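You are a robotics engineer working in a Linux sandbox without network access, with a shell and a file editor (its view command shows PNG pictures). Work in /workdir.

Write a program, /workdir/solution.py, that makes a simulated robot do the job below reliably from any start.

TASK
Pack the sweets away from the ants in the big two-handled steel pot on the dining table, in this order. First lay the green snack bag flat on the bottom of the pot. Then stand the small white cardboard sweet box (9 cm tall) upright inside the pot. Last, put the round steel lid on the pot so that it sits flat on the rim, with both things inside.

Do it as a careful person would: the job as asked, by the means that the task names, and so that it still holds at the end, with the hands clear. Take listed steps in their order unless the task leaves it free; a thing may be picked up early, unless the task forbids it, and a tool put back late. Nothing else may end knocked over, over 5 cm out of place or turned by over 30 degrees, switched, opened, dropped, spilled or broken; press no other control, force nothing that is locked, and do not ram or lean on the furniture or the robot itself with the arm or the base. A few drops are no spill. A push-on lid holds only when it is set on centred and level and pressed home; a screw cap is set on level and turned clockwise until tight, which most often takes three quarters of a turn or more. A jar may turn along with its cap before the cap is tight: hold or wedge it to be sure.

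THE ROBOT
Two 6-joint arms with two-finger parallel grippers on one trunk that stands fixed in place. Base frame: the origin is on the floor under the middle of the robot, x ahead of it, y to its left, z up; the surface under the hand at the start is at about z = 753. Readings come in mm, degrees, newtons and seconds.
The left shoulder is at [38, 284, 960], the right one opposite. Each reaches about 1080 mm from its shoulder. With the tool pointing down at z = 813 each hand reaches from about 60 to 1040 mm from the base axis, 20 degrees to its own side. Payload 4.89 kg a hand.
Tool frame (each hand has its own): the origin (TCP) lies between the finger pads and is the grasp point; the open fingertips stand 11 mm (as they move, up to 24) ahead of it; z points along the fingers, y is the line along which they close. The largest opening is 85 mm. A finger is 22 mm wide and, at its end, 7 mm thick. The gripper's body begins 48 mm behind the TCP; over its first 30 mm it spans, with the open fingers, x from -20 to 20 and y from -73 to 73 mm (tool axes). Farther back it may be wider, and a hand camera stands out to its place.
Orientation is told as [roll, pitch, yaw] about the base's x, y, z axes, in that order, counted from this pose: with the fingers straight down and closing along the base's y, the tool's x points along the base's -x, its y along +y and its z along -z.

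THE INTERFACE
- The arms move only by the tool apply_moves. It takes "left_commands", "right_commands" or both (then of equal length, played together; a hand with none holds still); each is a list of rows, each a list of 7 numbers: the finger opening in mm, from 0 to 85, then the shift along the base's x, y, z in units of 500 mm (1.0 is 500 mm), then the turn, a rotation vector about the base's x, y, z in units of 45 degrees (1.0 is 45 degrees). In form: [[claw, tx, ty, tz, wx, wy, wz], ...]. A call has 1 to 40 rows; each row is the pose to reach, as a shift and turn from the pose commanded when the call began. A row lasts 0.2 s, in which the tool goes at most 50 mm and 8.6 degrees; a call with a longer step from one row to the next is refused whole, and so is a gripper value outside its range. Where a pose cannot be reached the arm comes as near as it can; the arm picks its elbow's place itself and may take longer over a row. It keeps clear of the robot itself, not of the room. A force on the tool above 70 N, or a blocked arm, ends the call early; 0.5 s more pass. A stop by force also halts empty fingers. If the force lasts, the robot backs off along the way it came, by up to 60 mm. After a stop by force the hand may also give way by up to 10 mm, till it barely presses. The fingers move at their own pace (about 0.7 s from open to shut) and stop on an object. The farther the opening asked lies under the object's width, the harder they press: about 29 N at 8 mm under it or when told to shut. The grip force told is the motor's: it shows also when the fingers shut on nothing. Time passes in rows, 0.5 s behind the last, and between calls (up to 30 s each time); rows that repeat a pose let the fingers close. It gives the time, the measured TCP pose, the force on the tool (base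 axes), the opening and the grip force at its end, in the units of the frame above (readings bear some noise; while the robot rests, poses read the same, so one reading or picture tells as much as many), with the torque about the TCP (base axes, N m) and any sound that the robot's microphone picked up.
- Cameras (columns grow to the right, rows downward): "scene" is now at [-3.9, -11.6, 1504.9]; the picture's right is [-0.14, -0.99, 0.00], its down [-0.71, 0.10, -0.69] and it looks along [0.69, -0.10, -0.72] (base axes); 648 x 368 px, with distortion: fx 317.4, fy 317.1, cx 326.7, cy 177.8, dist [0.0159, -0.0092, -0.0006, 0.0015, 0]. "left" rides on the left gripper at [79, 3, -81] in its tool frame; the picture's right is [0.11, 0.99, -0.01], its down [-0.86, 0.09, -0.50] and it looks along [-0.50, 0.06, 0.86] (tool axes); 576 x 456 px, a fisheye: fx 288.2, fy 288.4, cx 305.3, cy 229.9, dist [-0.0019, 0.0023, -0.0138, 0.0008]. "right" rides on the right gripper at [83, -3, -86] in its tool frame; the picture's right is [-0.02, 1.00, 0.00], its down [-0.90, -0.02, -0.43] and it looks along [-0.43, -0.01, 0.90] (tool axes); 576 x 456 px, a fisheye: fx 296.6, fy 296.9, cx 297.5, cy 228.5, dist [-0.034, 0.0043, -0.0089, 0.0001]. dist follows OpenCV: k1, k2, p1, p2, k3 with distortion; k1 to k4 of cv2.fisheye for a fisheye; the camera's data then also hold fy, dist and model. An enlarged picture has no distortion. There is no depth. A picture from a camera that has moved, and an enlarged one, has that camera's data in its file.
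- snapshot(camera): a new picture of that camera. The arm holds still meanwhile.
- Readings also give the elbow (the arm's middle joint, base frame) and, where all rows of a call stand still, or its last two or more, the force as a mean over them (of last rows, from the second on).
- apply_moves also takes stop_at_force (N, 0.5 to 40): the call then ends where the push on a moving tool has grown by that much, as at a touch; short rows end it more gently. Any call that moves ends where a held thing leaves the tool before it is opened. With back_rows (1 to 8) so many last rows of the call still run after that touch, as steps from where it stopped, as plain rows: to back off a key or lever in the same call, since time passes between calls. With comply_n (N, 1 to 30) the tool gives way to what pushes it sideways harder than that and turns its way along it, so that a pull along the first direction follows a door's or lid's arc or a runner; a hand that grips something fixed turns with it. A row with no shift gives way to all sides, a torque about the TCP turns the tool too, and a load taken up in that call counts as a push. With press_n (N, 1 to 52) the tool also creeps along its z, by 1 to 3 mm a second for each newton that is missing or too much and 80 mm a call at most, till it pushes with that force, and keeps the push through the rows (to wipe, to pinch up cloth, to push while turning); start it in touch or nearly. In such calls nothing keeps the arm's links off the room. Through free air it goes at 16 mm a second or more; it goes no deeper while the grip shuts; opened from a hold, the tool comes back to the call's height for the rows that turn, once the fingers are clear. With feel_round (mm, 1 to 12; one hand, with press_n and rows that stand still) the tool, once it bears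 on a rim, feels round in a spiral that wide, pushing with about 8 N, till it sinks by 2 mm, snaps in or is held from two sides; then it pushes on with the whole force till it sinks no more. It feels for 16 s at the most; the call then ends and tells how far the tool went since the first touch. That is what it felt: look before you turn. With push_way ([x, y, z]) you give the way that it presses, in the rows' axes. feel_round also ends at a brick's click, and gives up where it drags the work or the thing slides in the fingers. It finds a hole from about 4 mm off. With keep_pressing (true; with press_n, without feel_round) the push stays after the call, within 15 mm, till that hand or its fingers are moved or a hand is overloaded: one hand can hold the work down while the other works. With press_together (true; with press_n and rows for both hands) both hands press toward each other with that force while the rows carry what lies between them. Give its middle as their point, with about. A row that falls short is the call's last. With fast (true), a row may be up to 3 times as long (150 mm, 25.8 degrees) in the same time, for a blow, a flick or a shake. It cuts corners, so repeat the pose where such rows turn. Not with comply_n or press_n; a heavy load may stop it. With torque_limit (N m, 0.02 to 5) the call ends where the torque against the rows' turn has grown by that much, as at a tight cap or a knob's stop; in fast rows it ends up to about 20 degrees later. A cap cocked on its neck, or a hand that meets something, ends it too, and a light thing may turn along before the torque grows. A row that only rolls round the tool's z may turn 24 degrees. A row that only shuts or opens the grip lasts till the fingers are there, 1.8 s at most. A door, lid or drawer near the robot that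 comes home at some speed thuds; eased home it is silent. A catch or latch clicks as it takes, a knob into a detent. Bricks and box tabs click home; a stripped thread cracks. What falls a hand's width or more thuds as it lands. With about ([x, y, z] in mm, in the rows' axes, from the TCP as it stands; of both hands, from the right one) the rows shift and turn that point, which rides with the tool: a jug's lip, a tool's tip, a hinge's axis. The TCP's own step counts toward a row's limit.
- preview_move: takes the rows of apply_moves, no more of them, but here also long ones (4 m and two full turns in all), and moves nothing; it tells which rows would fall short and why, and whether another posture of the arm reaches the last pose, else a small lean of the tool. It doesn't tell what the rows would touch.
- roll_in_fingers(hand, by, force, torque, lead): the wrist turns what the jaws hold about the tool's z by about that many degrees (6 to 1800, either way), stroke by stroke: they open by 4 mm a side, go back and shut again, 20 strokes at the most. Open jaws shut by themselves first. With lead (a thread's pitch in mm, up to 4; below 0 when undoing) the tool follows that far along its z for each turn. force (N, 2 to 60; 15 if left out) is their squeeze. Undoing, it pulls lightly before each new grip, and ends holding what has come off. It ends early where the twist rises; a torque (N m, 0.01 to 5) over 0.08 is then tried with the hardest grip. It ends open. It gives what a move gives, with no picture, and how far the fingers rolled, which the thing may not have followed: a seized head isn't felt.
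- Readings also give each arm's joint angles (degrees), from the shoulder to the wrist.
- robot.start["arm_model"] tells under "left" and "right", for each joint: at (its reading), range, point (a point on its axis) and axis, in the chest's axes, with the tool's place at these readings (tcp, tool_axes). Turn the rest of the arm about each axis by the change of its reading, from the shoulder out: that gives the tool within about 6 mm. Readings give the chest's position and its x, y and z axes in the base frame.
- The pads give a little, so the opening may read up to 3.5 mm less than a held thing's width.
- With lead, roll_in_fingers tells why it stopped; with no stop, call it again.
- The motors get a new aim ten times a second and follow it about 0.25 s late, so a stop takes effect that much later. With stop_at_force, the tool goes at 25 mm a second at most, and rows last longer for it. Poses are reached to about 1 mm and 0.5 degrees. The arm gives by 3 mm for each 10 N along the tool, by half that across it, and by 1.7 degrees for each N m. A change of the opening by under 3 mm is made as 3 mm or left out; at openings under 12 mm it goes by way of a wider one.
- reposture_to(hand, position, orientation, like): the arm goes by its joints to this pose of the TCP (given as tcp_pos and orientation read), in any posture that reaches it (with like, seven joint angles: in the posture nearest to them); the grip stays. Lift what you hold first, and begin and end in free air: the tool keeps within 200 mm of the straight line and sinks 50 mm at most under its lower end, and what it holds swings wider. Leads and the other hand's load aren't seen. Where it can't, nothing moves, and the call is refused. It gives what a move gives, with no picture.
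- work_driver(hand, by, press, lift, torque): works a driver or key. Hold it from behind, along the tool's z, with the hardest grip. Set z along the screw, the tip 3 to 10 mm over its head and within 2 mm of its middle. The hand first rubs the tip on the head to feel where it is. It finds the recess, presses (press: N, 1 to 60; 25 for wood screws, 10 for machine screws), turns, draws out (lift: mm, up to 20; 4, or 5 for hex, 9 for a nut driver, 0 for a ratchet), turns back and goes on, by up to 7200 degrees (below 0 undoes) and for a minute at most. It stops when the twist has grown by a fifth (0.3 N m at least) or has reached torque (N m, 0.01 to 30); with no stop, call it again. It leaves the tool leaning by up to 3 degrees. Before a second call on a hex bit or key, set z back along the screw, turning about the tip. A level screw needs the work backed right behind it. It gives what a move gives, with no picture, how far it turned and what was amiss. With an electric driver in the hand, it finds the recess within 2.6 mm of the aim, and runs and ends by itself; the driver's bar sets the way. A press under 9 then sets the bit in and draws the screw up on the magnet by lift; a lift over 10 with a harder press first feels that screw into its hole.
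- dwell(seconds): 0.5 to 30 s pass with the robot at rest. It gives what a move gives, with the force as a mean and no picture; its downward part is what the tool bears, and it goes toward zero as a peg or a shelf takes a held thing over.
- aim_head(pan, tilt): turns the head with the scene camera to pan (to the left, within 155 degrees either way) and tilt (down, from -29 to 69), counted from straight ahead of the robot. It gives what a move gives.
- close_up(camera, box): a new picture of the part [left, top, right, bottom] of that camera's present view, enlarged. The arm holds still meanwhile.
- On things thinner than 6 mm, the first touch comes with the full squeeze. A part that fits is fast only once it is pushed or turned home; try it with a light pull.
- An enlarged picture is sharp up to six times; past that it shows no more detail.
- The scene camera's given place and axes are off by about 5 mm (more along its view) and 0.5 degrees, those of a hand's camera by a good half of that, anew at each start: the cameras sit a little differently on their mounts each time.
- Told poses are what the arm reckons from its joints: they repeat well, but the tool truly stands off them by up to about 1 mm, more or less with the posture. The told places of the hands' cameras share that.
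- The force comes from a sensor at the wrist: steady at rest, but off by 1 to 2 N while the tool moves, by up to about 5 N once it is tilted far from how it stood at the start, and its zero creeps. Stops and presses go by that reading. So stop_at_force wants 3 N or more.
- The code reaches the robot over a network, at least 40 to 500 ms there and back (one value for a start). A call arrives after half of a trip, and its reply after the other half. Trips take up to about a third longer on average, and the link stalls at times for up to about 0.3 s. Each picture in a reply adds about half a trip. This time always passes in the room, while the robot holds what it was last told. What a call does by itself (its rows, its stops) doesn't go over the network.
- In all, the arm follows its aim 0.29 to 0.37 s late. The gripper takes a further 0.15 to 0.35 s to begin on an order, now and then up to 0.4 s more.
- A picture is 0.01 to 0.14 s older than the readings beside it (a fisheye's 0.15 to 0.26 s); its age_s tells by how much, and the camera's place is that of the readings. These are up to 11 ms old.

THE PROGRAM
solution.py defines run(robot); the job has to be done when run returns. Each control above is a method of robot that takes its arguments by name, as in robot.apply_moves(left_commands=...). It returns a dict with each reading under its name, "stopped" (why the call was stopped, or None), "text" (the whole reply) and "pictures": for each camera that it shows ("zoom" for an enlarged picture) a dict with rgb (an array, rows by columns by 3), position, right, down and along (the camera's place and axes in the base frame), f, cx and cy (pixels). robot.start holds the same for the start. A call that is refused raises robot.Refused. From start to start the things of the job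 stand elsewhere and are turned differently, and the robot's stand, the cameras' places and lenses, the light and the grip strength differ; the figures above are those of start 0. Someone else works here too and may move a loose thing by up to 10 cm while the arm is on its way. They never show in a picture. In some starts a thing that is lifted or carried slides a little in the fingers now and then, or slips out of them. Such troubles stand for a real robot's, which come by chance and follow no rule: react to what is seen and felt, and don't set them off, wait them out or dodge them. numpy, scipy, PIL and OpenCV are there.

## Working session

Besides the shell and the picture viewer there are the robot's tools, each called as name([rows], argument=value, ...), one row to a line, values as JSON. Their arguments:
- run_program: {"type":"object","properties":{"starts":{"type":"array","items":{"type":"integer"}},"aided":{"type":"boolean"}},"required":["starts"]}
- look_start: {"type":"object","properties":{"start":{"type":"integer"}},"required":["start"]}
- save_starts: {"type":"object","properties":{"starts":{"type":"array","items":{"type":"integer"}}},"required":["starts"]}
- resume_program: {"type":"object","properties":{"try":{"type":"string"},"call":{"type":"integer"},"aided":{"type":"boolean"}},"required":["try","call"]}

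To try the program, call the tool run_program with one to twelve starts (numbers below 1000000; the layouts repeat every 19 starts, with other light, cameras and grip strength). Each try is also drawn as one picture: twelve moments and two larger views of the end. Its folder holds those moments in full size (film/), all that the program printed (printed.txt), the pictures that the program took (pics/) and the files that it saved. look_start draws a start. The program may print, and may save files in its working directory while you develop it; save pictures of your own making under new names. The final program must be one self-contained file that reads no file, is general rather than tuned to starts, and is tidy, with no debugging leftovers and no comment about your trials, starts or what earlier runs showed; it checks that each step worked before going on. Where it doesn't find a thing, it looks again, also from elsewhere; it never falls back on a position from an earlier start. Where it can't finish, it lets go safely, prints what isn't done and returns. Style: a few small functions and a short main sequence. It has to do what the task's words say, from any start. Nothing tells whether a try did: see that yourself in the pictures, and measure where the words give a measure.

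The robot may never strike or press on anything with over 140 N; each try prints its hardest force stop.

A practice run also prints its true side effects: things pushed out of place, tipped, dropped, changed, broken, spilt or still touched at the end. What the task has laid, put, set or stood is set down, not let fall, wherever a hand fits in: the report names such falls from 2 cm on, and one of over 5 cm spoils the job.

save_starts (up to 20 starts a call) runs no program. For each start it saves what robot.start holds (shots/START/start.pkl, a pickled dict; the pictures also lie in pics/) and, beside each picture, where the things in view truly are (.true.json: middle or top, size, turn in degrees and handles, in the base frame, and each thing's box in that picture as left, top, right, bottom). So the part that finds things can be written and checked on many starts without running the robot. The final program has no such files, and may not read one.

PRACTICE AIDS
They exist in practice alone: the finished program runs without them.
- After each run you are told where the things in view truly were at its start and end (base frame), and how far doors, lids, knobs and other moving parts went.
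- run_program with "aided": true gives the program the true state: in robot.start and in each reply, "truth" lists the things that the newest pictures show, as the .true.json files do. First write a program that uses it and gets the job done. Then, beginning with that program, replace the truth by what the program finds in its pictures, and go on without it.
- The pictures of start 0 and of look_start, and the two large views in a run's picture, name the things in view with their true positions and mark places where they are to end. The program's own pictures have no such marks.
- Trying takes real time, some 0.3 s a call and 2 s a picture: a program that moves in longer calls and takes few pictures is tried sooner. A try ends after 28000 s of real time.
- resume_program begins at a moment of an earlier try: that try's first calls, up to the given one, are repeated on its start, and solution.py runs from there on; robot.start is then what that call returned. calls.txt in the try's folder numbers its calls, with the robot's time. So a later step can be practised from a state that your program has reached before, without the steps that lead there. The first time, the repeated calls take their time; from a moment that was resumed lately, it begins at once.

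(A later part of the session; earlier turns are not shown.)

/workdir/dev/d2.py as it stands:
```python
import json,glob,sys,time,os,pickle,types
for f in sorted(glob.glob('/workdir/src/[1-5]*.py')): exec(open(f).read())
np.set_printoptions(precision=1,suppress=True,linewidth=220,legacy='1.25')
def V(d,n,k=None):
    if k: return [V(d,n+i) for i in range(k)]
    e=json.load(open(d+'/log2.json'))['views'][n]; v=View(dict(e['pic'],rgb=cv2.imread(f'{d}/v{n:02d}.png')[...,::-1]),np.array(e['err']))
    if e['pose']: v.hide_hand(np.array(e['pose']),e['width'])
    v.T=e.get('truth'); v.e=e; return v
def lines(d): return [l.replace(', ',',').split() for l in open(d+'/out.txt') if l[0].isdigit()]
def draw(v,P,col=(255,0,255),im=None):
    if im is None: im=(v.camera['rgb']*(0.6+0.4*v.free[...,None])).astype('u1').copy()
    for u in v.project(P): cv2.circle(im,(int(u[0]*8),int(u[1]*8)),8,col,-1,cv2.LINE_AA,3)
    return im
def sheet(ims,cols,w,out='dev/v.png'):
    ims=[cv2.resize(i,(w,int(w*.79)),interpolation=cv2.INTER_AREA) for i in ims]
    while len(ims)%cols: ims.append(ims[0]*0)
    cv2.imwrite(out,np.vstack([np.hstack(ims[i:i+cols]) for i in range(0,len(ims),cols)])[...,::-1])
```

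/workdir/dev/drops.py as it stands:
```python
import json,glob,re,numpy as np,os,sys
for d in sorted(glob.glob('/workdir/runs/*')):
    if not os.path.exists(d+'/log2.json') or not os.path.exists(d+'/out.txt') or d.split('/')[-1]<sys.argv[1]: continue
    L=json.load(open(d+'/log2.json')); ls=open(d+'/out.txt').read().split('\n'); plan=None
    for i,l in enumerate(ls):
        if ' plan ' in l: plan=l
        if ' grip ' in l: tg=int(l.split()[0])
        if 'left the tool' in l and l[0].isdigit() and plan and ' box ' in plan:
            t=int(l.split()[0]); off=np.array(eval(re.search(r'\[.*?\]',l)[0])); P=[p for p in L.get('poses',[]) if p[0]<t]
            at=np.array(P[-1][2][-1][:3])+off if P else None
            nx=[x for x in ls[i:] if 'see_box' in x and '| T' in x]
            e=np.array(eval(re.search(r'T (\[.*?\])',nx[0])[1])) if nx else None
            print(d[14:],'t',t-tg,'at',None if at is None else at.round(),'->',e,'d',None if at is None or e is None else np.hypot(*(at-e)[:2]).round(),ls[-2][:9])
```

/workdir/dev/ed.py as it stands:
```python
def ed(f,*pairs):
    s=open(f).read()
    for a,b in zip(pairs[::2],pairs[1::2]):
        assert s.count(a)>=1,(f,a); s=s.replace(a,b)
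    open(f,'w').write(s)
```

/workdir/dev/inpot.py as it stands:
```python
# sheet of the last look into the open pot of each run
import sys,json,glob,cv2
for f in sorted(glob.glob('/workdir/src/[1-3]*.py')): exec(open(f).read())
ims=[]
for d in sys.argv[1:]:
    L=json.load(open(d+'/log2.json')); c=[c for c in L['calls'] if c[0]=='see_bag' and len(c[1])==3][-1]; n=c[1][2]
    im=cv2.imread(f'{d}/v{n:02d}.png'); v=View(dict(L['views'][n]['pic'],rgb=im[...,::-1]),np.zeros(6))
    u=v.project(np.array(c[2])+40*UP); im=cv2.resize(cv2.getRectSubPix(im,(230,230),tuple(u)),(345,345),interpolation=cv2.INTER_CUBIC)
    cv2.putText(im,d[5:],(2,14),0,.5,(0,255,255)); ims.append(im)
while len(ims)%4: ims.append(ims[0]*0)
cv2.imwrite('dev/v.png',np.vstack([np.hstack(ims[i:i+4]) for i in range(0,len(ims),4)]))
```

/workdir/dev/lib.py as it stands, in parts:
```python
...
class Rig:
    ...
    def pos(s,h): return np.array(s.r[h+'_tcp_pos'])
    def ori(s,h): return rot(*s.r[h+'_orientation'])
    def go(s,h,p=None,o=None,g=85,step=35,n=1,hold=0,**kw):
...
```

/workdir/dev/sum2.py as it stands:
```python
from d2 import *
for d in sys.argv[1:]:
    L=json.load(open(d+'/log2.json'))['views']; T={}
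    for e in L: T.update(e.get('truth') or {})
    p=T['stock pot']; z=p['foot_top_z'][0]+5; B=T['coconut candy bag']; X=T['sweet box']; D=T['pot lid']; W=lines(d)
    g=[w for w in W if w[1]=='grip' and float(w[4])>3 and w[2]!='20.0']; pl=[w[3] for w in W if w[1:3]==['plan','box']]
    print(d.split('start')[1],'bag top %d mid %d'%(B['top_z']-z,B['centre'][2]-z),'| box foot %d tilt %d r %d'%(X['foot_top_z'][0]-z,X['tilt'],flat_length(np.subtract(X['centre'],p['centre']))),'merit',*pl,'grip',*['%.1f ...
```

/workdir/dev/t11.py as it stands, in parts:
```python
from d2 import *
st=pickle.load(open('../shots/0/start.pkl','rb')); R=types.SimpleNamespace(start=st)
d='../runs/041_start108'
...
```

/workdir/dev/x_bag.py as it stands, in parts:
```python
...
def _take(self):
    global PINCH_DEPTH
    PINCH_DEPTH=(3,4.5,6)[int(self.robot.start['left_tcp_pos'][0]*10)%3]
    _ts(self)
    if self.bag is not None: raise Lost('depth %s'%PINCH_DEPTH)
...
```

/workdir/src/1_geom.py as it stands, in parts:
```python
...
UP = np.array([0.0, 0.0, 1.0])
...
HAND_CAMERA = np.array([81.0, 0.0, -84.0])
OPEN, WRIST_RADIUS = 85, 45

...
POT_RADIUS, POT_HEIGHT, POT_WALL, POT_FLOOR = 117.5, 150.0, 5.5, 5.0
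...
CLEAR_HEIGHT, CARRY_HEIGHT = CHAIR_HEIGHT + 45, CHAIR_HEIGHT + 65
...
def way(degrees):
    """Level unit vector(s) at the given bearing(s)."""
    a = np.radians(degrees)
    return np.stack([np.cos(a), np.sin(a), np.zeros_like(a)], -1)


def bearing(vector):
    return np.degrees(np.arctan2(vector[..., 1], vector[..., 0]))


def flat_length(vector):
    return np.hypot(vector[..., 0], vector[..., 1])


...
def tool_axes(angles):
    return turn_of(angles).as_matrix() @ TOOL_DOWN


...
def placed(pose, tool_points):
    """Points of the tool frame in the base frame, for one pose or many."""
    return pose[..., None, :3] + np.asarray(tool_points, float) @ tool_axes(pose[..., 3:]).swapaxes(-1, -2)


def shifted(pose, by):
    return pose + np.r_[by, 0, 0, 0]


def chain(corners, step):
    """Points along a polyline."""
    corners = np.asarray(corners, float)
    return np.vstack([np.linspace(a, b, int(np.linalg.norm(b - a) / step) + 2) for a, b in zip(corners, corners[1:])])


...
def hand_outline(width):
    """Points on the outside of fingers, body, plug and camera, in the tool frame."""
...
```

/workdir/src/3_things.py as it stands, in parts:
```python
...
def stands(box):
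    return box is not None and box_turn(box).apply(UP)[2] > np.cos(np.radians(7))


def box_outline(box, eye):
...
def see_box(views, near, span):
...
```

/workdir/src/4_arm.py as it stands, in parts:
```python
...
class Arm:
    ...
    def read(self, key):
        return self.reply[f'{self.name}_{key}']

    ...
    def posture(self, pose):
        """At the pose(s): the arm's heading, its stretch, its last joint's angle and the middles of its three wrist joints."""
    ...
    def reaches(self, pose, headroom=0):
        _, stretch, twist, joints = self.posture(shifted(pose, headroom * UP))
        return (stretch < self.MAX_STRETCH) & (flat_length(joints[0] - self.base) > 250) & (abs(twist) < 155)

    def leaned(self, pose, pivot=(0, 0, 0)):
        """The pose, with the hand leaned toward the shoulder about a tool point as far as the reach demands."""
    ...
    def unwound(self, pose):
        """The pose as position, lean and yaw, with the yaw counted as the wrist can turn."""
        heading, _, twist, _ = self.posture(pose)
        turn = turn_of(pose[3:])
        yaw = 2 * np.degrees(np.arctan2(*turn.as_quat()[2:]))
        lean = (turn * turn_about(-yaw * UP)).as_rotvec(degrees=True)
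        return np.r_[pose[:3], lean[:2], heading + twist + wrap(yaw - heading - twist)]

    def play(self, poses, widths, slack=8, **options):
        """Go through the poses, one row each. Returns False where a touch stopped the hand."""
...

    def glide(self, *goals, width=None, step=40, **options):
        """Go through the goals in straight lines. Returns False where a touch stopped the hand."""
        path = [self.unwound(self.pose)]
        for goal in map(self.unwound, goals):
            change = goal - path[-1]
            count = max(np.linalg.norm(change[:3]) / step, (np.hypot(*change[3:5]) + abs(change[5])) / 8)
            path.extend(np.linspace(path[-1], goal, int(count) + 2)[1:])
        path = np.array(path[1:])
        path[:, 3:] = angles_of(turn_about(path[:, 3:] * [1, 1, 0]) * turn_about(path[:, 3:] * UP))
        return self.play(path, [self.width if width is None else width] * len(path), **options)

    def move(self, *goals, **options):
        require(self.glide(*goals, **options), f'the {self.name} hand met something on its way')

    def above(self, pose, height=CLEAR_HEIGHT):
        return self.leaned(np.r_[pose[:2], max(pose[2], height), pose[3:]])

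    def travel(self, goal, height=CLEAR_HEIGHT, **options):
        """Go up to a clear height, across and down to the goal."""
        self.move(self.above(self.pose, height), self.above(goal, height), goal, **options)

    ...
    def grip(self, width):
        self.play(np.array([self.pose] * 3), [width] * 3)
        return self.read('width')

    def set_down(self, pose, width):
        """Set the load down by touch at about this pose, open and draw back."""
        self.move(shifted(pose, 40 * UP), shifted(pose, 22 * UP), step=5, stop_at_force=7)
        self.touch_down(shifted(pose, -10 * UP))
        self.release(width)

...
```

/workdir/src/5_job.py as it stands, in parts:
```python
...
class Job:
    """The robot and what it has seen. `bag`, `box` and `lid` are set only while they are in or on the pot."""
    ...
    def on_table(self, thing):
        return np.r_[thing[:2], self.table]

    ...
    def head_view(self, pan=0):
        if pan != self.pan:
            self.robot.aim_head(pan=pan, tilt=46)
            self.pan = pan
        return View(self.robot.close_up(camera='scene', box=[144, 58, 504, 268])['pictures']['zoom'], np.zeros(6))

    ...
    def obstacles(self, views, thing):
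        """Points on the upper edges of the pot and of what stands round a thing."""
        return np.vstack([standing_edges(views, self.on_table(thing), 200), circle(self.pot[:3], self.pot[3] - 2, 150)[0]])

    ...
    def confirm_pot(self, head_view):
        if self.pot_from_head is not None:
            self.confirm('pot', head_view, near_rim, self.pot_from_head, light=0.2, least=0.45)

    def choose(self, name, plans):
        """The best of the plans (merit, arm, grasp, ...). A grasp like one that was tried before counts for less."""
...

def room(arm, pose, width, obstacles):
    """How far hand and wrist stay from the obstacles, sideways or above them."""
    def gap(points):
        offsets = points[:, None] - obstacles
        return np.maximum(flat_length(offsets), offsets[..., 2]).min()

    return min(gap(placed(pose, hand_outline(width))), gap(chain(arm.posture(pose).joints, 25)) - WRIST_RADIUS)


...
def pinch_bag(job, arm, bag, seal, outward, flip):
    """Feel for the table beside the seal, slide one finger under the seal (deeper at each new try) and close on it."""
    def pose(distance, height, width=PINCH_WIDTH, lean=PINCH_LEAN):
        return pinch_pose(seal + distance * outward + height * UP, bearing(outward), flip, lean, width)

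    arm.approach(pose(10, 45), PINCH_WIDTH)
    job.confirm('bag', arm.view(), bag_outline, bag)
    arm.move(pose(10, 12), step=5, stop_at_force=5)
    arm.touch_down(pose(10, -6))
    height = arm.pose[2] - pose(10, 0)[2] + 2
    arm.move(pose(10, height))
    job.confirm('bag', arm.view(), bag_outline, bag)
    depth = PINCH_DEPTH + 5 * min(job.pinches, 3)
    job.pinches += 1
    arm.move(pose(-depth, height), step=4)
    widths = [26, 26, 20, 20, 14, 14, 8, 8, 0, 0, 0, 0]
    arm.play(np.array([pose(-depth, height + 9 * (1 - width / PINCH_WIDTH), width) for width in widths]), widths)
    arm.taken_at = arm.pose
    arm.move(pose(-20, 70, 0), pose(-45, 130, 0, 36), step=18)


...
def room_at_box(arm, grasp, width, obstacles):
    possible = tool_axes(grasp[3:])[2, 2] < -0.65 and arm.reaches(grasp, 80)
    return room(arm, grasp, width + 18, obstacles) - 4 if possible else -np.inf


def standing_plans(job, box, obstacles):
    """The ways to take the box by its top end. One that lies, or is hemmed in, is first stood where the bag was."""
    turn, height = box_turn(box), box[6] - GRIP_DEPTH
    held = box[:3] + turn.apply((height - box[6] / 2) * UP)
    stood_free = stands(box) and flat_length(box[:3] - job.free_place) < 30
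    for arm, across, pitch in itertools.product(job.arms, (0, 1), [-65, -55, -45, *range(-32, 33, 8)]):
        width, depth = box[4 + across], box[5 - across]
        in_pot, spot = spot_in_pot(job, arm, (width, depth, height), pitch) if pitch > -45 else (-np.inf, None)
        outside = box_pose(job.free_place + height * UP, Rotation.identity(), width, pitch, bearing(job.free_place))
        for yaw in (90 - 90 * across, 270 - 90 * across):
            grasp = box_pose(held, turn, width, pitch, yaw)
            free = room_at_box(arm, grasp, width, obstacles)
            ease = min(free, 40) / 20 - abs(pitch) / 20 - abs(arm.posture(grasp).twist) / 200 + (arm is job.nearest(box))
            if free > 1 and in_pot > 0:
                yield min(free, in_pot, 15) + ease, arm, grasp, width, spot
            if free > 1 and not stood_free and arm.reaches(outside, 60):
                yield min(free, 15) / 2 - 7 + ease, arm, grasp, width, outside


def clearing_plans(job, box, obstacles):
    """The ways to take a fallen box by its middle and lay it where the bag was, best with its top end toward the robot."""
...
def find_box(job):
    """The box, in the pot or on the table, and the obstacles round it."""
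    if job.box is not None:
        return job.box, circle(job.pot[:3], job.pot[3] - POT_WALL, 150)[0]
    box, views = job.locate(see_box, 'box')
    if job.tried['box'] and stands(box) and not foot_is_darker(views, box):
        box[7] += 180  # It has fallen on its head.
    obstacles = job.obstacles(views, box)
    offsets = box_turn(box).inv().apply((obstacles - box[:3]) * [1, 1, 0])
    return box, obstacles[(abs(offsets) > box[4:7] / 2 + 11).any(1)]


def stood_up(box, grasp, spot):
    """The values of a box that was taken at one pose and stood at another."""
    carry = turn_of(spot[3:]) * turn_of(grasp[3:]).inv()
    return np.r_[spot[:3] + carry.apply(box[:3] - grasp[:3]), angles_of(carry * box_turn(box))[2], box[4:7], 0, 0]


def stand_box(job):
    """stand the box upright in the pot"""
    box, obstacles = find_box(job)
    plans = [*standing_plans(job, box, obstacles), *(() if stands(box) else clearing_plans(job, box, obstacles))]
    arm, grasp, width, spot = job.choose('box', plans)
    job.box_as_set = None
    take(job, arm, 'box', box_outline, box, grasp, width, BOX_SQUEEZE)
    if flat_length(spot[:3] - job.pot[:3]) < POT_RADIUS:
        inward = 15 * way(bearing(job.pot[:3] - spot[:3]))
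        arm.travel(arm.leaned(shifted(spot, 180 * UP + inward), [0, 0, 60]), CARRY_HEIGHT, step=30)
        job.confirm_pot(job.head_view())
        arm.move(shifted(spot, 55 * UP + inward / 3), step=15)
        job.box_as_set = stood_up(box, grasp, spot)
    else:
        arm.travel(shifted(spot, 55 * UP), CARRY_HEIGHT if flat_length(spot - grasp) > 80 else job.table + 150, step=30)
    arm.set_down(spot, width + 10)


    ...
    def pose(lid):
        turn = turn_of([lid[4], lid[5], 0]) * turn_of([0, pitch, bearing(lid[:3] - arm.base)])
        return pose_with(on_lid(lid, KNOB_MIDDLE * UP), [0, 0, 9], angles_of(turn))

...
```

```bash
cd /workdir && cp -r src dev/src_v5 && python - <<'EOF'
import sys; sys.path.insert(0,'dev')
from ed import ed
ed('src/4_arm.py',
'''    def glide(self, *goals, width=None, step=40, **options):
        """Go through the goals in straight lines. Returns False where a touch stopped the hand."""
        path = [self.unwound(self.pose)]''','''    def path(self, start, goals, step):
        """The poses, one a row, that lead through the goals in straight lines."""
        path = [self.unwound(start)]''',
'''        return self.play(path, [self.width if width is None else width] * len(path), **options)
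''','''        return path

    def glide(self, *goals, width=None, step=40, **options):
        """Go through the goals. Returns False where a touch stopped the hand."""
        path = self.path(self.pose, goals, step)
        return self.play(path, [self.width if width is None else width] * len(path), **options)
''',
'''    def set_down(self, pose, width):''','''    def nip(self):
        """Hold film lightly, as a hard squeeze crumples it. The jaws stop a little differently each time."""
        for _ in range(10):
            if 0.5 < self.read('finger_force') < 12:
                return
            self.grip(NIP + 5)
            self.grip(NIP)
        self.grip(0)

    def set_down(self, pose, width):''')
ed('src/1_geom.py','OPEN, WRIST_RADIUS = 85, 45','OPEN, NIP, WRIST_RADIUS = 85, 1.8, 45')
ed('src/5_job.py',
'''8, 8, 0, 0, 0, 0]''','''8, 8, NIP, NIP, NIP, NIP]''',
'''    arm.taken_at = arm.pose
    arm.move(pose(-20''','''    arm.nip()
    arm.taken_at = arm.pose
    arm.move(pose(-20''',
'''self.on_table(thing), 200), circle''','''self.on_table(thing), 300), circle''',
'''def room(arm, pose, width, obstacles):
    """How far hand and wrist stay from the obstacles, sideways or above them."""
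    def gap(points):
        offsets = points[:, None] - obstacles
        return np.maximum(flat_length(offsets), offsets[..., 2]).min()

    return min(gap(placed(pose, hand_outline(width))), gap(chain(arm.posture(pose).joints, 25)) - WRIST_RADIUS)
''','''def gap(points, obstacles):
    """How far the points stay from the obstacles, sideways or above them."""
    offsets = points[:, None] - obstacles
    return np.maximum(flat_length(offsets), offsets[..., 2]).min()


def room(arm, pose, width, obstacles):
    """How far hand and wrist stay from the obstacles."""
    wrist = chain(arm.posture(pose).joints, 25)
    return min(gap(placed(pose, hand_outline(width)), obstacles), gap(wrist, obstacles) - WRIST_RADIUS)
''',
'''    return box, obstacles[(abs(offsets) > box[4:7] / 2 + 11).any(1)]
''','''    margin = np.where(obstacles[:, 2:] < job.table + 50, 30, 11)  # Low edges close by come from the box's shadow.
    return box, obstacles[(abs(offsets) > box[4:7] / 2 + margin).any(1)]


def carry(job, arm, load, goal, obstacles):
    """Carry a load, given as points of the tool frame, no higher than the things on its way demand."""
    def clear(pose):
        points = placed(pose, load)
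        return points[:, 2].min() > job.table + 35 and min(gap(points, obstacles), room(arm, pose, arm.width, obstacles)) > 18

    height = arm.pose[2] + 15
    while height < CARRY_HEIGHT and not all(map(clear, arm.path(arm.above(arm.pose, height), [arm.above(goal, height)], 20))):
        height += 20
    arm.travel(goal, height, step=30)
''',
'''    if flat_length(spot[:3] - job.pot[:3]) < POT_RADIUS:
        inward = 15 * way(bearing(job.pot[:3] - spot[:3]))
        arm.travel(arm.leaned(shifted(spot, 180 * UP + inward), [0, 0, 60]), CARRY_HEIGHT, step=30)
        job.confirm_pot(job.head_view())
        arm.move(shifted(spot, 55 * UP + inward / 3), step=15)
        job.box_as_set = stood_up(box, grasp, spot)
    else:
        arm.travel(shifted(spot, 55 * UP), CARRY_HEIGHT if flat_length(spot - grasp) > 80 else job.table + 150, step=30)
''','''    load = (box_outline(box, grasp[:3])[0] - grasp[:3]) @ tool_axes(grasp[3:])
    if flat_length(spot[:3] - job.pot[:3]) < POT_RADIUS:
        bring_into_pot(job, arm, load, spot, obstacles)
        job.box_as_set = stood_up(box, grasp, spot)
    else:
        carry(job, arm, load, shifted(spot, 55 * UP), obstacles)
''',
'''def stood_up(box''','''def bring_into_pot(job, arm, load, spot, obstacles):
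    """Carry the box to just over its spot. It is raised over the rim only by the pot, away from the table's edge."""
    by_pot = job.floor + (POT_RADIUS + 90) * way(bearing(job.free_place - job.floor))
    if arm.pose[0] < by_pot[0]:
        carry(job, arm, load, np.r_[by_pot[:2], spot[2] + 40, spot[3:]], obstacles)
    inward = 15 * way(bearing(job.floor - spot[:3]))
    carry(job, arm, load, arm.leaned(shifted(spot, 180 * UP + inward), [0, 0, 60]), obstacles)
    job.confirm_pot(job.head_view())
    arm.move(shifted(spot, 55 * UP + inward / 3), step=15)


def stood_up(box''',
'''        free = room_at_box(arm, grasp, width, obstacles)
        if free > 0 and arm.reaches(spot, 60):''','''        lies_so = flat_length(box[:3] - job.free_place) < 30 and laid.apply(UP) @ turn.apply(UP) > 0.9
        free = room_at_box(arm, grasp, width, obstacles)
        if free > 0 and arm.reaches(spot, 60) and not lies_so:''')
EOF
cat dev/clr.py; python - <<'EOF'
import json
L=json.load(open('/workdir/runs/041_start139/log2.json'))
for k,v in L['views'][23]['truth'].items(): print({a:b for a,b in v.items() if a in('name','centre','size','yaw','top_z')})
EOF
```

```text
from chair import *
def dist(s,P,dz):
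    c=TR[s].get('dining chair'); r=[999,999]; P=P-dz
    if c:
        q=turn_about(-c['yaw']*UP).apply(P-c['centre']); lo,hi=np.array([-204,200,0]),np.array([204,244,503])
        r[0]=np.linalg.norm(q-np.clip(q,lo,hi),axis=1).min()
    for k,rad in (('vitamin tub',38),('milk powder tin',64)):
        c=TR[s][k]; d=P-c['centre']; r[1]=min(r[1],np.hypot(np.maximum(flat_length(d)-rad,0),np.maximum(P[:,2]-c['foot_top_z'][1],0)).min())
    return np.array(r)
for d in sys.argv[1:]:
    s=int(d.split('start')[1])%19; L=json.load(open(d+'/log2.json')); rows=[]
    pot=[e['truth']['stock pot']['centre'] for e in L['views'] if 'stock pot' in (e.get('truth') or {})][0]; dz=np.subtract(pot,TR[s]['stock pot']['centre'])
    for t,name,poses,w,g in L['poses']:
        for p in np.array(poses):
            rows.append([t,g,*dist(s,placed(p,hand_outline(w)),dz),*(dist(s,links(A[name],p),dz)-42)])
    rows=np.array(rows); print(d[-12:],s,dz,*['%s %d@%d%s'%(n,rows[:,2+i].min(),rows[rows[:,2+i].argmin(),0],'g' if rows[rows[:,2+i].argmin(),1] else '') for i,n in enumerate(('hand-chair','hand-tin','wrist-chair','wrist-tin'))])
{'name': 'coconut candy bag', 'centre': [917.0, 45.0, 771.0], 'top_z': 786.0}
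{'name': 'sweet box', 'centre': [602.0, -301.0, 796.0], 'size': [50.0, 30.0, 89.0], 'yaw': 155.0}
{'name': 'pot lid', 'centre': [644.0, 152.0, 773.0], 'size': [238.0, 238.0, 43.0], 'yaw': 108.0}
{'name': 'stock pot', 'centre': [901.0, 41.0, 826.0], 'size': [317.0, 230.0, 150.0], 'yaw': 74.0}
{'name': 'vitamin tub', 'centre': [725.0, -321.0, 924.0], 'size': [73.0, 73.0, 39.0], 'yaw': 88.0}
{'name': 'milk powder tin', 'centre': [724.0, -326.0, 828.0], 'size': [101.0, 101.0, 153.0], 'yaw': 88.0}
{'name': 'tea box', 'centre': [556.0, -370.0, 794.0], 'size': [50.0, 50.0, 84.0], 'yaw': 94.0}
{'name': 'small glass', 'centre': [562.0, -436.0, 794.0], 'size': [60.0, 57.0, 85.0], 'yaw': 78.0}
{'name': 'tea glass', 'centre': [823.0, -242.0, 806.0], 'size': [84.0, 80.0, 110.0], 'yaw': 114.0}
```

```bash
cd /workdir/dev && cat > t12.py <<'EOF'
from d2 import *
from multiprocessing import Pool
cv2.setNumThreads(1)
st=pickle.load(open('../shots/0/start.pkl','rb')); R=types.SimpleNamespace(start=st)
def clearance(P,T):
    r={}
    for k in ('vitamin tub','milk powder tin','tea box','small glass','tea glass','stock pot','pot lid'):
        if k not in T: continue
        t=T[k]; rad={'tea box':35,'stock pot':118,'pot lid':17}.get(k,t['size'][0]/2); d=P-t['centre']
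        r[k]=np.hypot(np.maximum(flat_length(d)-rad,0),np.maximum(d[:,2]-t['size'][2]/2,0)).min()
    k=min(r,key=r.get); return round(r[k]),k
def one(a):
    d,c,S=a; views=V(d,c[1][0],len(c[1])); T={}
    for v in views: T.update(v.T)
    t=T['sweet box']; box=see_box(views,np.array(c[2]),c[3])
    o='%s L%d v%d tilt %d '%(d[8:].replace('_start','/'),int(d.split('start')[1])%19,c[1][0],t['tilt'])
    if box is None: return o+'None'
    job=Job(R); job.pot=np.array(S['pot']); job.table=job.pot[2]-150; job.bag=np.array(S['bag']); job.free_place=job.on_table(S['free'])
    job.locate=lambda *a:(box,views); job.make_way=lambda *a:0; job.head_view=lambda:0; job.confirm_pot=lambda v:1/0
    if t['tilt']>10: job.tried['box'].append(np.zeros((3,3)))
    t0=time.process_time(); box,obstacles=find_box(job); t1=time.process_time()
    plans=[*standing_plans(job, box, obstacles), *(() if stands(box) else clearing_plans(job, box, obstacles))]
    if not plans: return o+'no plan'
    arm,grasp,width,spot=job.choose('box',plans); rows=[]; H=[]; t2=time.process_time()
    def play(poses,widths,**k): rows.extend(poses); arm.reply={arm.name+'_tcp_pos':poses[-1][:3],arm.name+'_orientation':poses[-1][3:]}; return True
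    arm.play=play; play([shifted(grasp,25*UP)],0); arm.width=width-5.5
    tr=arm.travel; arm.travel=lambda g,h,**k:(H.append(round(h-grasp[2])),tr(g,h,step=10))
    load = (box_outline(box, grasp[:3])[0] - grasp[:3]) @ tool_axes(grasp[3:])
    try:
        if flat_length(spot[:3] - job.pot[:3]) < POT_RADIUS: bring_into_pot(job, arm, load, spot, obstacles)
        else: carry(job, arm, load, shifted(spot, 55 * UP), obstacles)
    except ZeroDivisionError: pass
    t3=time.process_time(); rows=np.array([r for r in rows if flat_length(r-grasp)>3] or rows)
    return o+'merit %.0f %s lifts %s load %s hand %s  cpu %.0f %.0f %.1f'%(max(p[0] for p in plans),arm.name[0],H,clearance(placed(rows,load).reshape(-1,3),T),clearance(placed(rows,hand_outline(width)).reshape(-1,3),T),t1-t0,t2-t1,t3-t2)
J=[]
for d in sys.argv[1:]:
    L=json.load(open(d+'/log2.json')); C={(c[0],c[1][0]):c for c in L['calls']}; S={}; seen=[]
    pots=np.array([v['truth']['stock pot']['centre'] for v in L['views'] if 'stock pot' in v['truth']])
    if np.ptp(pots,axis=0).max()>3: print(d,'pot moved',np.ptp(pots,axis=0))
    for w in lines(d):
        if w[1]=='see_pot' and w[2].endswith('+3') and w[3]!='None': S['pot']=eval(w[3])
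        if w[1]=='see_bag' and w[3]!='None':
            if w[2].endswith('+3'): S['bag']=eval(w[3])
            else: S.setdefault('free',eval(w[3]))
        if w[1]=='see_box' and 'T' in w and w[2].endswith('+4') and w[3]!='None':
            t=np.array(eval(w[w.index('T')+1]))
            if all(np.linalg.norm(t-s)>15 for s in seen): seen.append(t); J.append((d,C['see_box',int(w[2][1:-2])],dict(S)))
with Pool(2) as p: print(*p.map(one,J),sep='\n')
EOF
time python t12.py ../runs/030_* ../runs/040_* ../runs/041_* | tr -d "'(),"
```

```text
../runs/030_start82 pot moved [0. 4. 0.]
030/64 L7 v23 tilt 0 merit 16 r lifts [40 159] load 23 stock pot hand 43 vitamin tub  cpu 2 2 0.1
030/67 L10 v23 tilt 0 merit 7 r lifts [40 181] load 31 stock pot hand 46 stock pot  cpu 2 1 0.2
030/69 L12 v23 tilt 0 merit 7 r lifts [60 161] load 23 stock pot hand 33 vitamin tub  cpu 2 1 0.2
030/70 L13 v23 tilt 0 merit 16 r lifts [100 181] load 32 stock pot hand 56 stock pot  cpu 2 1 0.2
030/73 L16 v23 tilt 0 merit 15 l lifts [40 180] load 32 milk powder tin hand 33 milk powder tin  cpu 2 1 0.1
030/74 L17 v23 tilt 0 merit 7 r lifts [180] load 29 stock pot hand 98 stock pot  cpu 2 1 0.1
030/75 L18 v23 tilt 0 merit 13 l lifts [40 182] load 33 stock pot hand 29 stock pot  cpu 2 1 0.2
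030/78 L2 v23 tilt 0 merit 9 r lifts [120 160] load 23 stock pot hand 59 stock pot  cpu 2 1 0.2
030/79 L3 v23 tilt 0 merit 16 l lifts [40 161] load 23 stock pot hand 43 stock pot  cpu 2 1 0.1
030/82 L6 v23 tilt 0 merit -0 l lifts [40 161] load 22 stock pot hand 38 stock pot  cpu 2 1 0.1
040/76 L0 v23 tilt 0 merit 13 r lifts [40 180] load 31 stock pot hand 41 stock pot  cpu 2 1 0.2
040/77 L1 v23 tilt 0 merit 15 l lifts [40 181] load 34 stock pot hand 37 milk powder tin  cpu 2 1 0.1
040/80 L4 v23 tilt 0 merit 13 l lifts [40 181] load 32 stock pot hand 31 stock pot  cpu 2 1 0.2
040/81 L5 v23 tilt 0 merit 14 r lifts [40 161] load 25 stock pot hand 49 stock pot  cpu 2 1 0.1
040/83 L7 v23 tilt 0 merit 15 r lifts [120 181] load 32 stock pot hand 48 stock pot  cpu 2 1 0.1
040/83 L7 v33 tilt 90 merit -8 r lifts [240] load 39 vitamin tub hand 73 vitamin tub  cpu 2 2 0.1
040/83 L7 v44 tilt 90 merit 1 r lifts [60] load 135 milk powder tin hand 171 milk powder tin  cpu 2 2 0.1
040/83 L7 v64 tilt 90 merit -8 l lifts [200] load 44 stock pot hand 86 stock pot  cpu 2 2 0.1
040/83 L7 v86 tilt 0 merit 15 r lifts [40 181] load 32 stock pot hand 49 stock pot  cpu 2 2 0.1
040/84 L8 v23 tilt 0 merit 13 r lifts [40 181] load 32 stock pot hand 44 stock pot  cpu 2 1 0.2
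040/85 L9 v23 tilt 0 merit 15 l lifts [40 182] load 31 stock pot hand 33 stock pot  cpu 2 1 0.1
040/87 L11 v23 tilt 0 merit 14 r lifts [40 161] load 27 stock pot hand 32 stock pot  cpu 2 1 0.2
040/90 L14 v23 tilt 0 merit 14 l lifts [40 181] load 32 stock pot hand 29 stock pot  cpu 2 1 0.2
040/91 L15 v23 tilt 0 merit 15 l lifts [40 181] load 32 stock pot hand 31 stock pot  cpu 2 1 0.1
040/97 L2 v23 tilt 0 merit 13 l lifts [60 162] load 25 stock pot hand 23 stock pot  cpu 2 1 0.3
040/98 L3 v23 tilt 0 merit 15 l lifts [40 182] load 33 stock pot hand 46 stock pot  cpu 2 1 0.1
040/98 L3 v56 tilt 0 merit 9 l lifts [40] load 0 stock pot hand 0 stock pot  cpu 2 1 0.1
041/101 L6 v23 tilt 0 merit 3 r lifts [100 160] load 22 stock pot hand 61 milk powder tin  cpu 2 1 0.1
041/105 L10 v23 tilt 0 merit 11 r lifts [40 160] load 23 stock pot hand 47 tea glass  cpu 2 1 0.2
041/107 L12 v23 tilt 0 merit 8 r lifts [60 181] load 31 stock pot hand 32 vitamin tub  cpu 2 1 0.2
041/108 L13 v23 tilt 0 merit 12 r lifts [100 161] load 21 stock pot hand 32 stock pot  cpu 2 1 0.1
041/108 L13 v33 tilt 90 merit -9 r lifts [40] load 30 milk powder tin hand 55 milk powder tin  cpu 2 2 0.0
041/108 L13 v43 tilt 90 merit 1 r lifts [40] load 153 milk powder tin hand 191 milk powder tin  cpu 2 2 0.1
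041/108 L13 v62 tilt 90 merit 1 r lifts [40] load 82 milk powder tin hand 146 milk powder tin  cpu 2 2 0.1
041/108 L13 v72 tilt 90 merit 0 r lifts [40] load 59 milk powder tin hand 117 milk powder tin  cpu 3 2 0.1
041/111 L16 v23 tilt 0 merit 15 l lifts [100 180] load 25 milk powder tin hand 27 vitamin tub  cpu 2 1 0.1
041/112 L17 v23 tilt 0 merit 7 r lifts [180] load 31 stock pot hand 98 stock pot  cpu 2 1 0.1
041/113 L18 v23 tilt 0 merit 16 l lifts [40 181] load 32 stock pot hand 38 stock pot  cpu 2 1 0.2
041/116 L2 v23 tilt 0 merit 17 r lifts [120 182] load 32 stock pot hand 61 stock pot  cpu 2 1 0.3
041/120 L6 v23 tilt 0 merit 4 r lifts [40 161] load 24 stock pot hand 44 vitamin tub  cpu 2 1 0.1
041/131 L17 v23 tilt 0 merit 6 r lifts [180] load 32 stock pot hand 99 stock pot  cpu 2 1 0.1
041/139 L6 v23 tilt 0 merit 3 r lifts [40 160] load 24 stock pot hand 44 tea box  cpu 2 1 0.1
real	3m10.819s
user	5m31.971s
sys	0m1.571s
```

```bash
cd /workdir && python - <<'EOF'
import sys; sys.path.insert(0,'dev')
from ed import ed
s=open('src/5_job.py').read()
a=s.index('def carry('); b=s.index('def bring_into_pot')
s=s[:a]+'''def carry(job, arm, load, goal, obstacles):
    """Carry a load, given as points of the tool frame, no higher than the things on its way demand."""
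    for height in np.arange(arm.pose[2] + 15, max(arm.pose[2], CARRY_HEIGHT) + 20, 20):
        start = arm.above(arm.pose, height)
        path = arm.path(start, [start, arm.above(goal, height)], 20)
        gaps = np.array([min(gap(placed(pose, load), obstacles), room(arm, pose, arm.width, obstacles)) for pose in path])
        wanted = np.clip(gaps[0] - 1 + 4 * np.arange(len(path)), 4, 18)
        if (gaps > wanted).all() and placed(path, load)[..., 2].min() > job.table + 35:
            break
    arm.travel(goal, height, step=30)


'''+s[b:]
open('src/5_job.py','w').write(s)
ed('src/5_job.py','''    else:
        carry(job, arm, load, shifted(spot''','''    else:
        carry(job, arm, load, np.r_[spot[:2], grasp[2] + 40, grasp[3:]], obstacles)
        carry(job, arm, load, shifted(spot''')
ed('dev/t12.py','else: carry(job','else: carry(job, arm, load, np.r_[spot[:2], grasp[2] + 40, grasp[3:]], obstacles); carry(job')
EOF
cd dev; python t12.py ../runs/040_start83 ../runs/041_start{108,101,111,116} ../runs/030_start{70,78} | tr -d "'(),"; cd ..; sh dev/mk.sh dev/trace.py
```

```text
040/83 L7 v23 tilt 0 merit 15 r lifts [120 181] load 32 stock pot hand 48 stock pot  cpu 3 2 0.5
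040/83 L7 v33 tilt 90 merit -8 r lifts [40 75] load 5 milk powder tin hand 29 vitamin tub  cpu 2 2 0.2
040/83 L7 v44 tilt 90 merit 1 r lifts [40 75] load 119 milk powder tin hand 169 milk powder tin  cpu 2 2 0.1
040/83 L7 v64 tilt 90 merit -8 l lifts [40 75] load 5 stock pot hand 46 stock pot  cpu 2 2 0.2
040/83 L7 v86 tilt 0 merit 15 r lifts [40 181] load 32 stock pot hand 49 stock pot  cpu 2 1 0.4
041/108 L13 v23 tilt 0 merit 12 r lifts [100 161] load 21 stock pot hand 32 stock pot  cpu 2 1 0.5
041/108 L13 v33 tilt 90 merit -9 r lifts [40 55] load 30 milk powder tin hand 55 milk powder tin  cpu 2 2 0.0
041/108 L13 v43 tilt 90 merit 1 r lifts [40 55] load 131 milk powder tin hand 187 milk powder tin  cpu 2 2 0.1
041/108 L13 v62 tilt 90 merit 1 r lifts [40 55] load 89 milk powder tin hand 146 milk powder tin  cpu 2 2 0.1
041/108 L13 v72 tilt 90 merit 0 r lifts [40 55] load 68 milk powder tin hand 122 milk powder tin  cpu 2 2 0.1
041/101 L6 v23 tilt 0 merit 3 r lifts [100 160] load 22 stock pot hand 61 milk powder tin  cpu 2 1 0.3
041/111 L16 v23 tilt 0 merit 15 l lifts [100 180] load 25 milk powder tin hand 27 vitamin tub  cpu 2 1 0.4
041/116 L2 v23 tilt 0 merit 17 r lifts [120 182] load 32 stock pot hand 61 stock pot  cpu 2 1 0.9
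030/70 L13 v23 tilt 0 merit 16 r lifts [100 181] load 32 stock pot hand 56 stock pot  cpu 2 1 0.7
030/78 L2 v23 tilt 0 merit 9 r lifts [120 160] load 23 stock pot hand 59 stock pot  cpu 2 1 0.5
1098 solution.py
```

run_program(starts=[48,51,61,82,83,108,139,98,116,85], aided=true)

```text
start 48: the program ran to its end; ended at 313 s after 128 calls; force stops 0; side effects: none; picture: runs/050_start48/film.png
truly, at the start (base frame, mm): coconut candy bag middle [573.0, -169.0, 755.0]; sweet box middle [686.0, -242.0, 783.0], turned -155.0 degrees; pot lid middle [605.0, 99.0, 763.0], turned 107.0 degrees; stock pot middle [875.0, 8.0, 816.0], turned 103.0 degrees; vitamin tub middle [817.0, -376.0, 916.0], turned 137.0 degrees; tea box middle [569.0, -447.0, 781.0], turned 106.0 degrees; tea glass middle [796.0, -231.0, 796.0], turned 138.0 degrees
truly, at the end (base frame, mm): pot lid middle [875.0, 8.0, 913.0], turned 110.0 degrees; stock pot middle [875.0, 8.0, 816.0], turned 103.0 degrees; tea box middle [569.0, -447.0, 781.0], turned 106.0 degrees; small glass middle [595.0, -513.0, 784.0], turned 94.0 degrees
Done.

start 51: the program ran to its end; ended at 411 s after 151 calls; force stops 0; side effects: none; picture: runs/050_start51/film.png
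truly, at the start (base frame, mm): coconut candy bag middle [497.0, -225.0, 755.0]; sweet box middle [453.0, -391.0, 785.0], turned 154.0 degrees; pot lid middle [557.0, 28.0, 762.0], turned 105.0 degrees; stock pot middle [809.0, -72.0, 816.0], turned 84.0 degrees; vitamin tub middle [684.0, -399.0, 919.0], turned 99.0 degrees; milk powder tin middle [685.0, -404.0, 820.0], turned 99.0 degrees; tea box middle [463.0, -503.0, 783.0], turned 94.0 degrees; tea glass middle [777.0, -321.0, 796.0], turned 85.0 degrees; small glass middle [490.0, -570.0, 783.0], turned 80.0 degrees
truly, at the end (base frame, mm): coconut candy bag middle [830.0, -78.0, 760.0]; pot lid middle [809.0, -72.0, 912.0], turned 88.0 degrees; stock pot middle [809.0, -72.0, 816.0], turned 84.0 degrees; vitamin tub middle [684.0, -399.0, 919.0], turned 99.0 degrees; tea box middle [463.0, -503.0, 783.0], turned 94.0 degrees; small glass middle [490.0, -570.0, 783.0], turned 80.0 degrees; milk powder tin middle [685.0, -404.0, 820.0], turned 99.0 degrees
Trouble: the load slipped out of the fingers.
Done.

start 61: the program ran to its end; ended at 376 s after 154 calls; force stops 0; side effects: none; picture: runs/050_start61/film.png
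truly, at the start (base frame, mm): coconut candy bag middle [577.0, -40.0, 757.0]; sweet box middle [564.0, -182.0, 785.0], turned 115.0 degrees; pot lid middle [587.0, 220.0, 765.0], turned 94.0 degrees; stock pot middle [871.0, 129.0, 818.0], turned 104.0 degrees; vitamin tub middle [722.0, -255.0, 918.0], turned 85.0 degrees; tea box middle [570.0, -316.0, 783.0], turned 104.0 degrees; milk powder tin middle [722.0, -260.0, 820.0], turned 85.0 degrees; small glass middle [578.0, -384.0, 786.0], turned 84.0 degrees; tea glass middle [873.0, -109.0, 798.0], turned 108.0 degrees
truly, at the end (base frame, mm): pot lid middle [871.0, 129.0, 915.0], turned 97.0 degrees; stock pot middle [871.0, 129.0, 818.0], turned 104.0 degrees; small glass middle [578.0, -384.0, 786.0], turned 84.0 degrees
Trouble: the bag is no longer where it was.
Done.

start 82: the program ran to its end; ended at 306 s after 127 calls; force stops 0; side effects: none; picture: runs/050_start82/film.png
truly, at the start (base frame, mm): coconut candy bag middle [592.0, -93.0, 765.0]; sweet box middle [602.0, -301.0, 796.0], turned 155.0 degrees; pot lid middle [644.0, 152.0, 773.0], turned 108.0 degrees; stock pot middle [901.0, 41.0, 826.0], turned 74.0 degrees; vitamin tub middle [725.0, -321.0, 924.0], turned 88.0 degrees; milk powder tin middle [724.0, -326.0, 828.0], turned 88.0 degrees; tea box middle [556.0, -370.0, 794.0], turned 94.0 degrees
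truly, at the end (base frame, mm): pot lid middle [902.0, 41.0, 923.0], turned 109.0 degrees; stock pot middle [901.0, 41.0, 826.0], turned 74.0 degrees; small glass middle [562.0, -436.0, 794.0], turned 78.0 degrees; tea box middle [556.0, -370.0, 794.0], turned 94.0 degrees; vitamin tub middle [725.0, -321.0, 924.0], turned 88.0 degrees
Done.

start 83: the program ran to its end; ended at 328 s after 127 calls; force stops 0; side effects: none; picture: runs/050_start83/film.png
truly, at the start (base frame, mm): coconut candy bag middle [484.0, -205.0, 770.0]; sweet box middle [460.0, -342.0, 800.0], turned -74.0 degrees; pot lid middle [531.0, 47.0, 778.0], turned 79.0 degrees; stock pot middle [806.0, -58.0, 831.0], turned 98.0 degrees; vitamin tub middle [594.0, -426.0, 936.0], turned 138.0 degrees; milk powder tin middle [598.0, -429.0, 836.0], turned 138.0 degrees; tea glass middle [761.0, -313.0, 811.0], turned 125.0 degrees; tea box middle [450.0, -483.0, 798.0], turned 94.0 degrees; small glass middle [476.0, -548.0, 799.0], turned 107.0 degrees; omelette plate middle [879.0, -416.0, 770.0], turned 92.0 degrees
truly, at the end (base frame, mm): coconut candy bag middle [825.0, -59.0, 775.0]; pot lid middle [807.0, -58.0, 928.0], turned 61.0 degrees; stock pot middle [806.0, -58.0, 831.0], turned 98.0 degrees; vitamin tub middle [594.0, -426.0, 936.0], turned 138.0 degrees; tea box middle [450.0, -483.0, 798.0], turned 94.0 degrees; milk powder tin middle [598.0, -429.0, 836.0], turned 138.0 degrees; small glass middle [476.0, -548.0, 799.0], turned 107.0 degrees
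Done.

start 108: the program ran to its end; ended at 360 s after 145 calls; force stops 0; side effects: none; picture: runs/050_start108/film.png
truly, at the start (base frame, mm): coconut candy bag middle [497.0, -225.0, 755.0]; sweet box middle [453.0, -391.0, 785.0], turned 154.0 degrees; pot lid middle [557.0, 28.0, 762.0], turned 105.0 degrees; stock pot middle [809.0, -72.0, 816.0], turned 84.0 degrees; vitamin tub middle [684.0, -400.0, 919.0], turned 99.0 degrees; milk powder tin middle [685.0, -404.0, 820.0], turned 99.0 degrees; tea glass middle [777.0, -322.0, 796.0], turned 85.0 degrees; tea box middle [463.0, -503.0, 783.0], turned 94.0 degrees; small glass middle [490.0, -570.0, 783.0], turned 80.0 degrees
truly, at the end (base frame, mm): coconut candy bag middle [817.0, -69.0, 760.0]; sweet box middle [800.0, -151.0, 790.0], turned 174.0 degrees; pot lid middle [809.0, -72.0, 912.0], turned 89.0 degrees; stock pot middle [809.0, -72.0, 816.0], turned 84.0 degrees; vitamin tub middle [684.0, -400.0, 919.0], turned 99.0 degrees; tea box middle [463.0, -503.0, 783.0], turned 94.0 degrees; small glass middle [490.0, -570.0, 783.0], turned 80.0 degrees
Trouble: the lid is no longer where it was.
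Done.

start 139: the program ran to its end; ended at 427 s after 153 calls; force stops 0; side effects: none; picture: runs/050_start139/film.png
truly, at the start (base frame, mm): coconut candy bag middle [592.0, -93.0, 765.0]; sweet box middle [602.0, -301.0, 796.0], turned 155.0 degrees; pot lid middle [644.0, 152.0, 773.0], turned 108.0 degrees; stock pot middle [901.0, 41.0, 826.0], turned 74.0 degrees; vitamin tub middle [725.0, -321.0, 924.0], turned 88.0 degrees; milk powder tin middle [724.0, -326.0, 828.0], turned 88.0 degrees; tea box middle [556.0, -370.0, 794.0], turned 94.0 degrees
truly, at the end (base frame, mm): pot lid middle [902.0, 41.0, 923.0], turned 108.0 degrees; stock pot middle [901.0, 41.0, 826.0], turned 74.0 degrees; small glass middle [562.0, -436.0, 794.0], turned 78.0 degrees; tea box middle [556.0, -370.0, 794.0], turned 94.0 degrees; vitamin tub middle [725.0, -321.0, 924.0], turned 88.0 degrees
Trouble: the load slipped out of the fingers.
Done.

start 98: the program ran to its end; ended at 372 s after 147 calls; force stops 0; side effects: none; picture: runs/050_start98/film.png
truly, at the start (base frame, mm): coconut candy bag middle [479.0, -9.0, 770.0]; sweet box middle [458.0, -116.0, 799.0], turned 163.0 degrees; pot lid middle [507.0, 264.0, 778.0], turned 95.0 degrees; stock pot middle [781.0, 158.0, 831.0], turned 99.0 degrees; vitamin tub middle [638.0, -179.0, 928.0], turned 145.0 degrees; milk powder tin middle [642.0, -182.0, 833.0], turned 144.0 degrees; tea glass middle [739.0, -69.0, 811.0], turned 82.0 degrees; tea box middle [471.0, -284.0, 796.0], turned 112.0 degrees; small glass middle [477.0, -353.0, 799.0], turned 83.0 degrees
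truly, at the end (base frame, mm): pot lid middle [781.0, 158.0, 928.0], turned 104.0 degrees; stock pot middle [781.0, 158.0, 831.0], turned 99.0 degrees; small glass middle [477.0, -353.0, 799.0], turned 83.0 degrees; tea box middle [471.0, -284.0, 796.0], turned 112.0 degrees
Trouble: the lid is no longer where it was.
Done.

start 116: the program ran to its end; ended at 309 s after 127 calls; force stops 0; side effects: none; picture: runs/050_start116/film.png
truly, at the start (base frame, mm): coconut candy bag middle [518.0, -111.0, 760.0]; sweet box middle [598.0, -200.0, 791.0], turned 27.0 degrees; pot lid middle [542.0, 142.0, 768.0], turned 111.0 degrees; stock pot middle [826.0, 51.0, 821.0], turned 108.0 degrees; vitamin tub middle [741.0, -358.0, 922.0], turned 49.0 degrees; tea glass middle [726.0, -195.0, 801.0], turned 108.0 degrees; tea box middle [497.0, -385.0, 789.0], turned 78.0 degrees; milk powder tin middle [738.0, -362.0, 824.0], turned 48.0 degrees; small glass middle [502.0, -455.0, 789.0], turned 81.0 degrees
truly, at the end (base frame, mm): pot lid middle [826.0, 50.0, 918.0], turned 115.0 degrees; stock pot middle [826.0, 51.0, 821.0], turned 108.0 degrees; small glass middle [502.0, -455.0, 789.0], turned 81.0 degrees; tea box middle [497.0, -385.0, 789.0], turned 78.0 degrees; vitamin tub middle [741.0, -358.0, 922.0], turned 49.0 degrees
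Done.

start 85: the program ran to its end; ended at 381 s after 138 calls; force stops 0; side effects: none; picture: runs/050_start85/film.png
truly, at the start (base frame, mm): coconut candy bag middle [576.0, -86.0, 773.0]; sweet box middle [561.0, -249.0, 802.0], turned -110.0 degrees; pot lid middle [593.0, 168.0, 781.0], turned 114.0 degrees; stock pot middle [898.0, 76.0, 835.0], turned 89.0 degrees; vitamin tub middle [736.0, -306.0, 943.0], turned 53.0 degrees; tea box middle [563.0, -351.0, 800.0], turned 120.0 degrees; milk powder tin middle [733.0, -310.0, 841.0], turned 53.0 degrees; small glass middle [571.0, -430.0, 802.0], turned 82.0 degrees
truly, at the end (base frame, mm): pot lid middle [898.0, 75.0, 931.0], turned 115.0 degrees; stock pot middle [898.0, 76.0, 835.0], turned 89.0 degrees; small glass middle [571.0, -430.0, 802.0], turned 82.0 degrees; tea box middle [563.0, -351.0, 800.0], turned 120.0 degrees; vitamin tub middle [736.0, -306.0, 943.0], turned 53.0 degrees
Done.
```

```bash
cd /workdir/dev && python sum2.py ../runs/050_* | sed 's/grip [^|]*|/|/'; for d in ../runs/050_*; do echo -n "${d: -8}: "; grep " grip 1.8 " $d/out.txt | awk '{printf "%s/%s ",$4,$5}'; echo; done; python drops.py 050; grep -h -B1 "Trouble" ../runs/050_*/out.txt | cut -c1-110
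```

```text
108 bag top 28 mid 14 | box foot 0 tilt 0 r 79 merit 13.9 | lid off 0.0 dz 96 tilt 0 minconf 0.85
116 bag top 28 mid 15 | box foot 0 tilt 0 r 80 merit 8.1 | lid off 1.0 dz 97 tilt 0 minconf 0.83
139 bag top 28 mid 14 | box foot 0 tilt 0 r 69 merit 3.7 6.0 | lid off 1.0 dz 97 tilt 0 minconf 0.84
48 bag top 35 mid 16 | box foot 0 tilt 0 r 78 merit 9.4 | lid off 0.0 dz 97 tilt 0 minconf 0.87
51 bag top 28 mid 14 | box foot 0 tilt 0 r 76 merit 15.8 | lid off 0.0 dz 96 tilt 0 minconf 0.78
61 bag top 28 mid 14 | box foot 0 tilt 0 r 77 merit 13.9 | lid off 0.0 dz 97 tilt 0 minconf 0.75
82 bag top 28 mid 14 | box foot 0 tilt 0 r 78 merit 2.6 | lid off 1.0 dz 97 tilt 0 minconf 0.78
83 bag top 28 mid 14 | box foot 0 tilt 0 r 85 merit 14.0 | lid off 1.0 dz 97 tilt 0 minconf 0.85
85 bag top 28 mid 15 | box foot 0 tilt 0 r 74 merit 10.1 | lid off 1.0 dz 96 tilt 0 minconf 0.85
98 bag top 43 mid 20 | box foot 0 tilt 0 r 72 merit 15.9 | lid off 0.0 dz 97 tilt 0 minconf 0.84
start108: 
start116: 
start139: 
_start48: 
_start51: 
_start61: 
_start82: 
_start83: 1.2/1.2 
_start85: 1.2/0.4 2.0/0.1 2.4/0.1 2.4/0.2 1.2/0.9 
_start98: 
050_start139 t 3 at [ 652. -184.  889.] -> [ 626. -246.  796.] d 67.0 Done.
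266 unmoved lid_outline v38 False 0.03 [0.2, -1.4]
Trouble: the lid is no longer where it was.
--
221 STOP right left [-60.1, -142.2, -2.9] [0.2, 0.0, 0.1] stopped in row 6 (right hand): the held thing left t
Trouble: the load slipped out of the fingers.
--
297 STOP right left [0.0, -0.2, -0.1] [-0.6, -0.4, -0.1] stopped in row 4 (right hand): the held thing left th
Trouble: the load slipped out of the fingers.
--
112 unmoved bag_outline v17 False 0.89 [5.6, -7.4]
Trouble: the bag is no longer where it was.
--
281 unmoved lid_outline v38 False 0.12 [0.3, 4.5]
Trouble: the lid is no longer where it was.
```

```bash
cd /workdir && python dev/inpot.py runs/050_*; python dev/hang.py runs/050_* 2>&1 | tail -3; grep -A8 "plan lid" runs/050_start51/out.txt | cut -c1-130 | head -8; grep "see_lid.*| T" runs/050_start51/out.txt | cut -c1-150 | tail -4
```

```text
275 plan lid 1 right [557, 28, 788, 0, 0, 42] [810, -73, 939, 0, 0, 25]
290 unmoved lid_outline v38 True 0.97 [0.3, -0.9]
293 unmoved lid_outline v39 True 0.94 [0.1, -1.0]
295 grip 20.0 31.2 42.2
297 STOP right left [0.0, -0.2, -0.1] [-0.6, -0.4, -0.1] stopped in row 4 (right hand): the held thing left the tool; the commande
Trouble: the load slipped out of the fingers.
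302 see_pot v40+1 [809.5, -68.5, 892.6, 115.4] m1.03 0.78 
317 see_pot v41+3 [809.5, -72.7, 892.7, 118.0] m1.16 0.95 | T [809.0, -72.0, 816.0] yaw 84.0 tilt 0
270 see_lid v34+4 [556.7, 28.2, 741.7, 118.6, -0.1, 0.2] m1.24 0.98 0.9 | T [557.0, 28.0, 762.0] yaw 105.0 tilt 0
317 see_lid v41+3 None m0.99 0.83 0.31 | T [556.0, 28.0, 762.0] yaw 105.0 tilt 0
338 see_lid v44+4 [556.3, 28.0, 741.2, 118.7, -0.2, 0.1] m1.24 0.98 0.94 | T [556.0, 28.0, 762.0] yaw 105.0 tilt 0
406 see_lid v52+3 [809.3, -72.8, 892.9, 120.0, 0.0, -0.2] m1.04 1.0 0.99 | T [809.0, -72.0, 912.0] yaw 88.0 tilt 0
```

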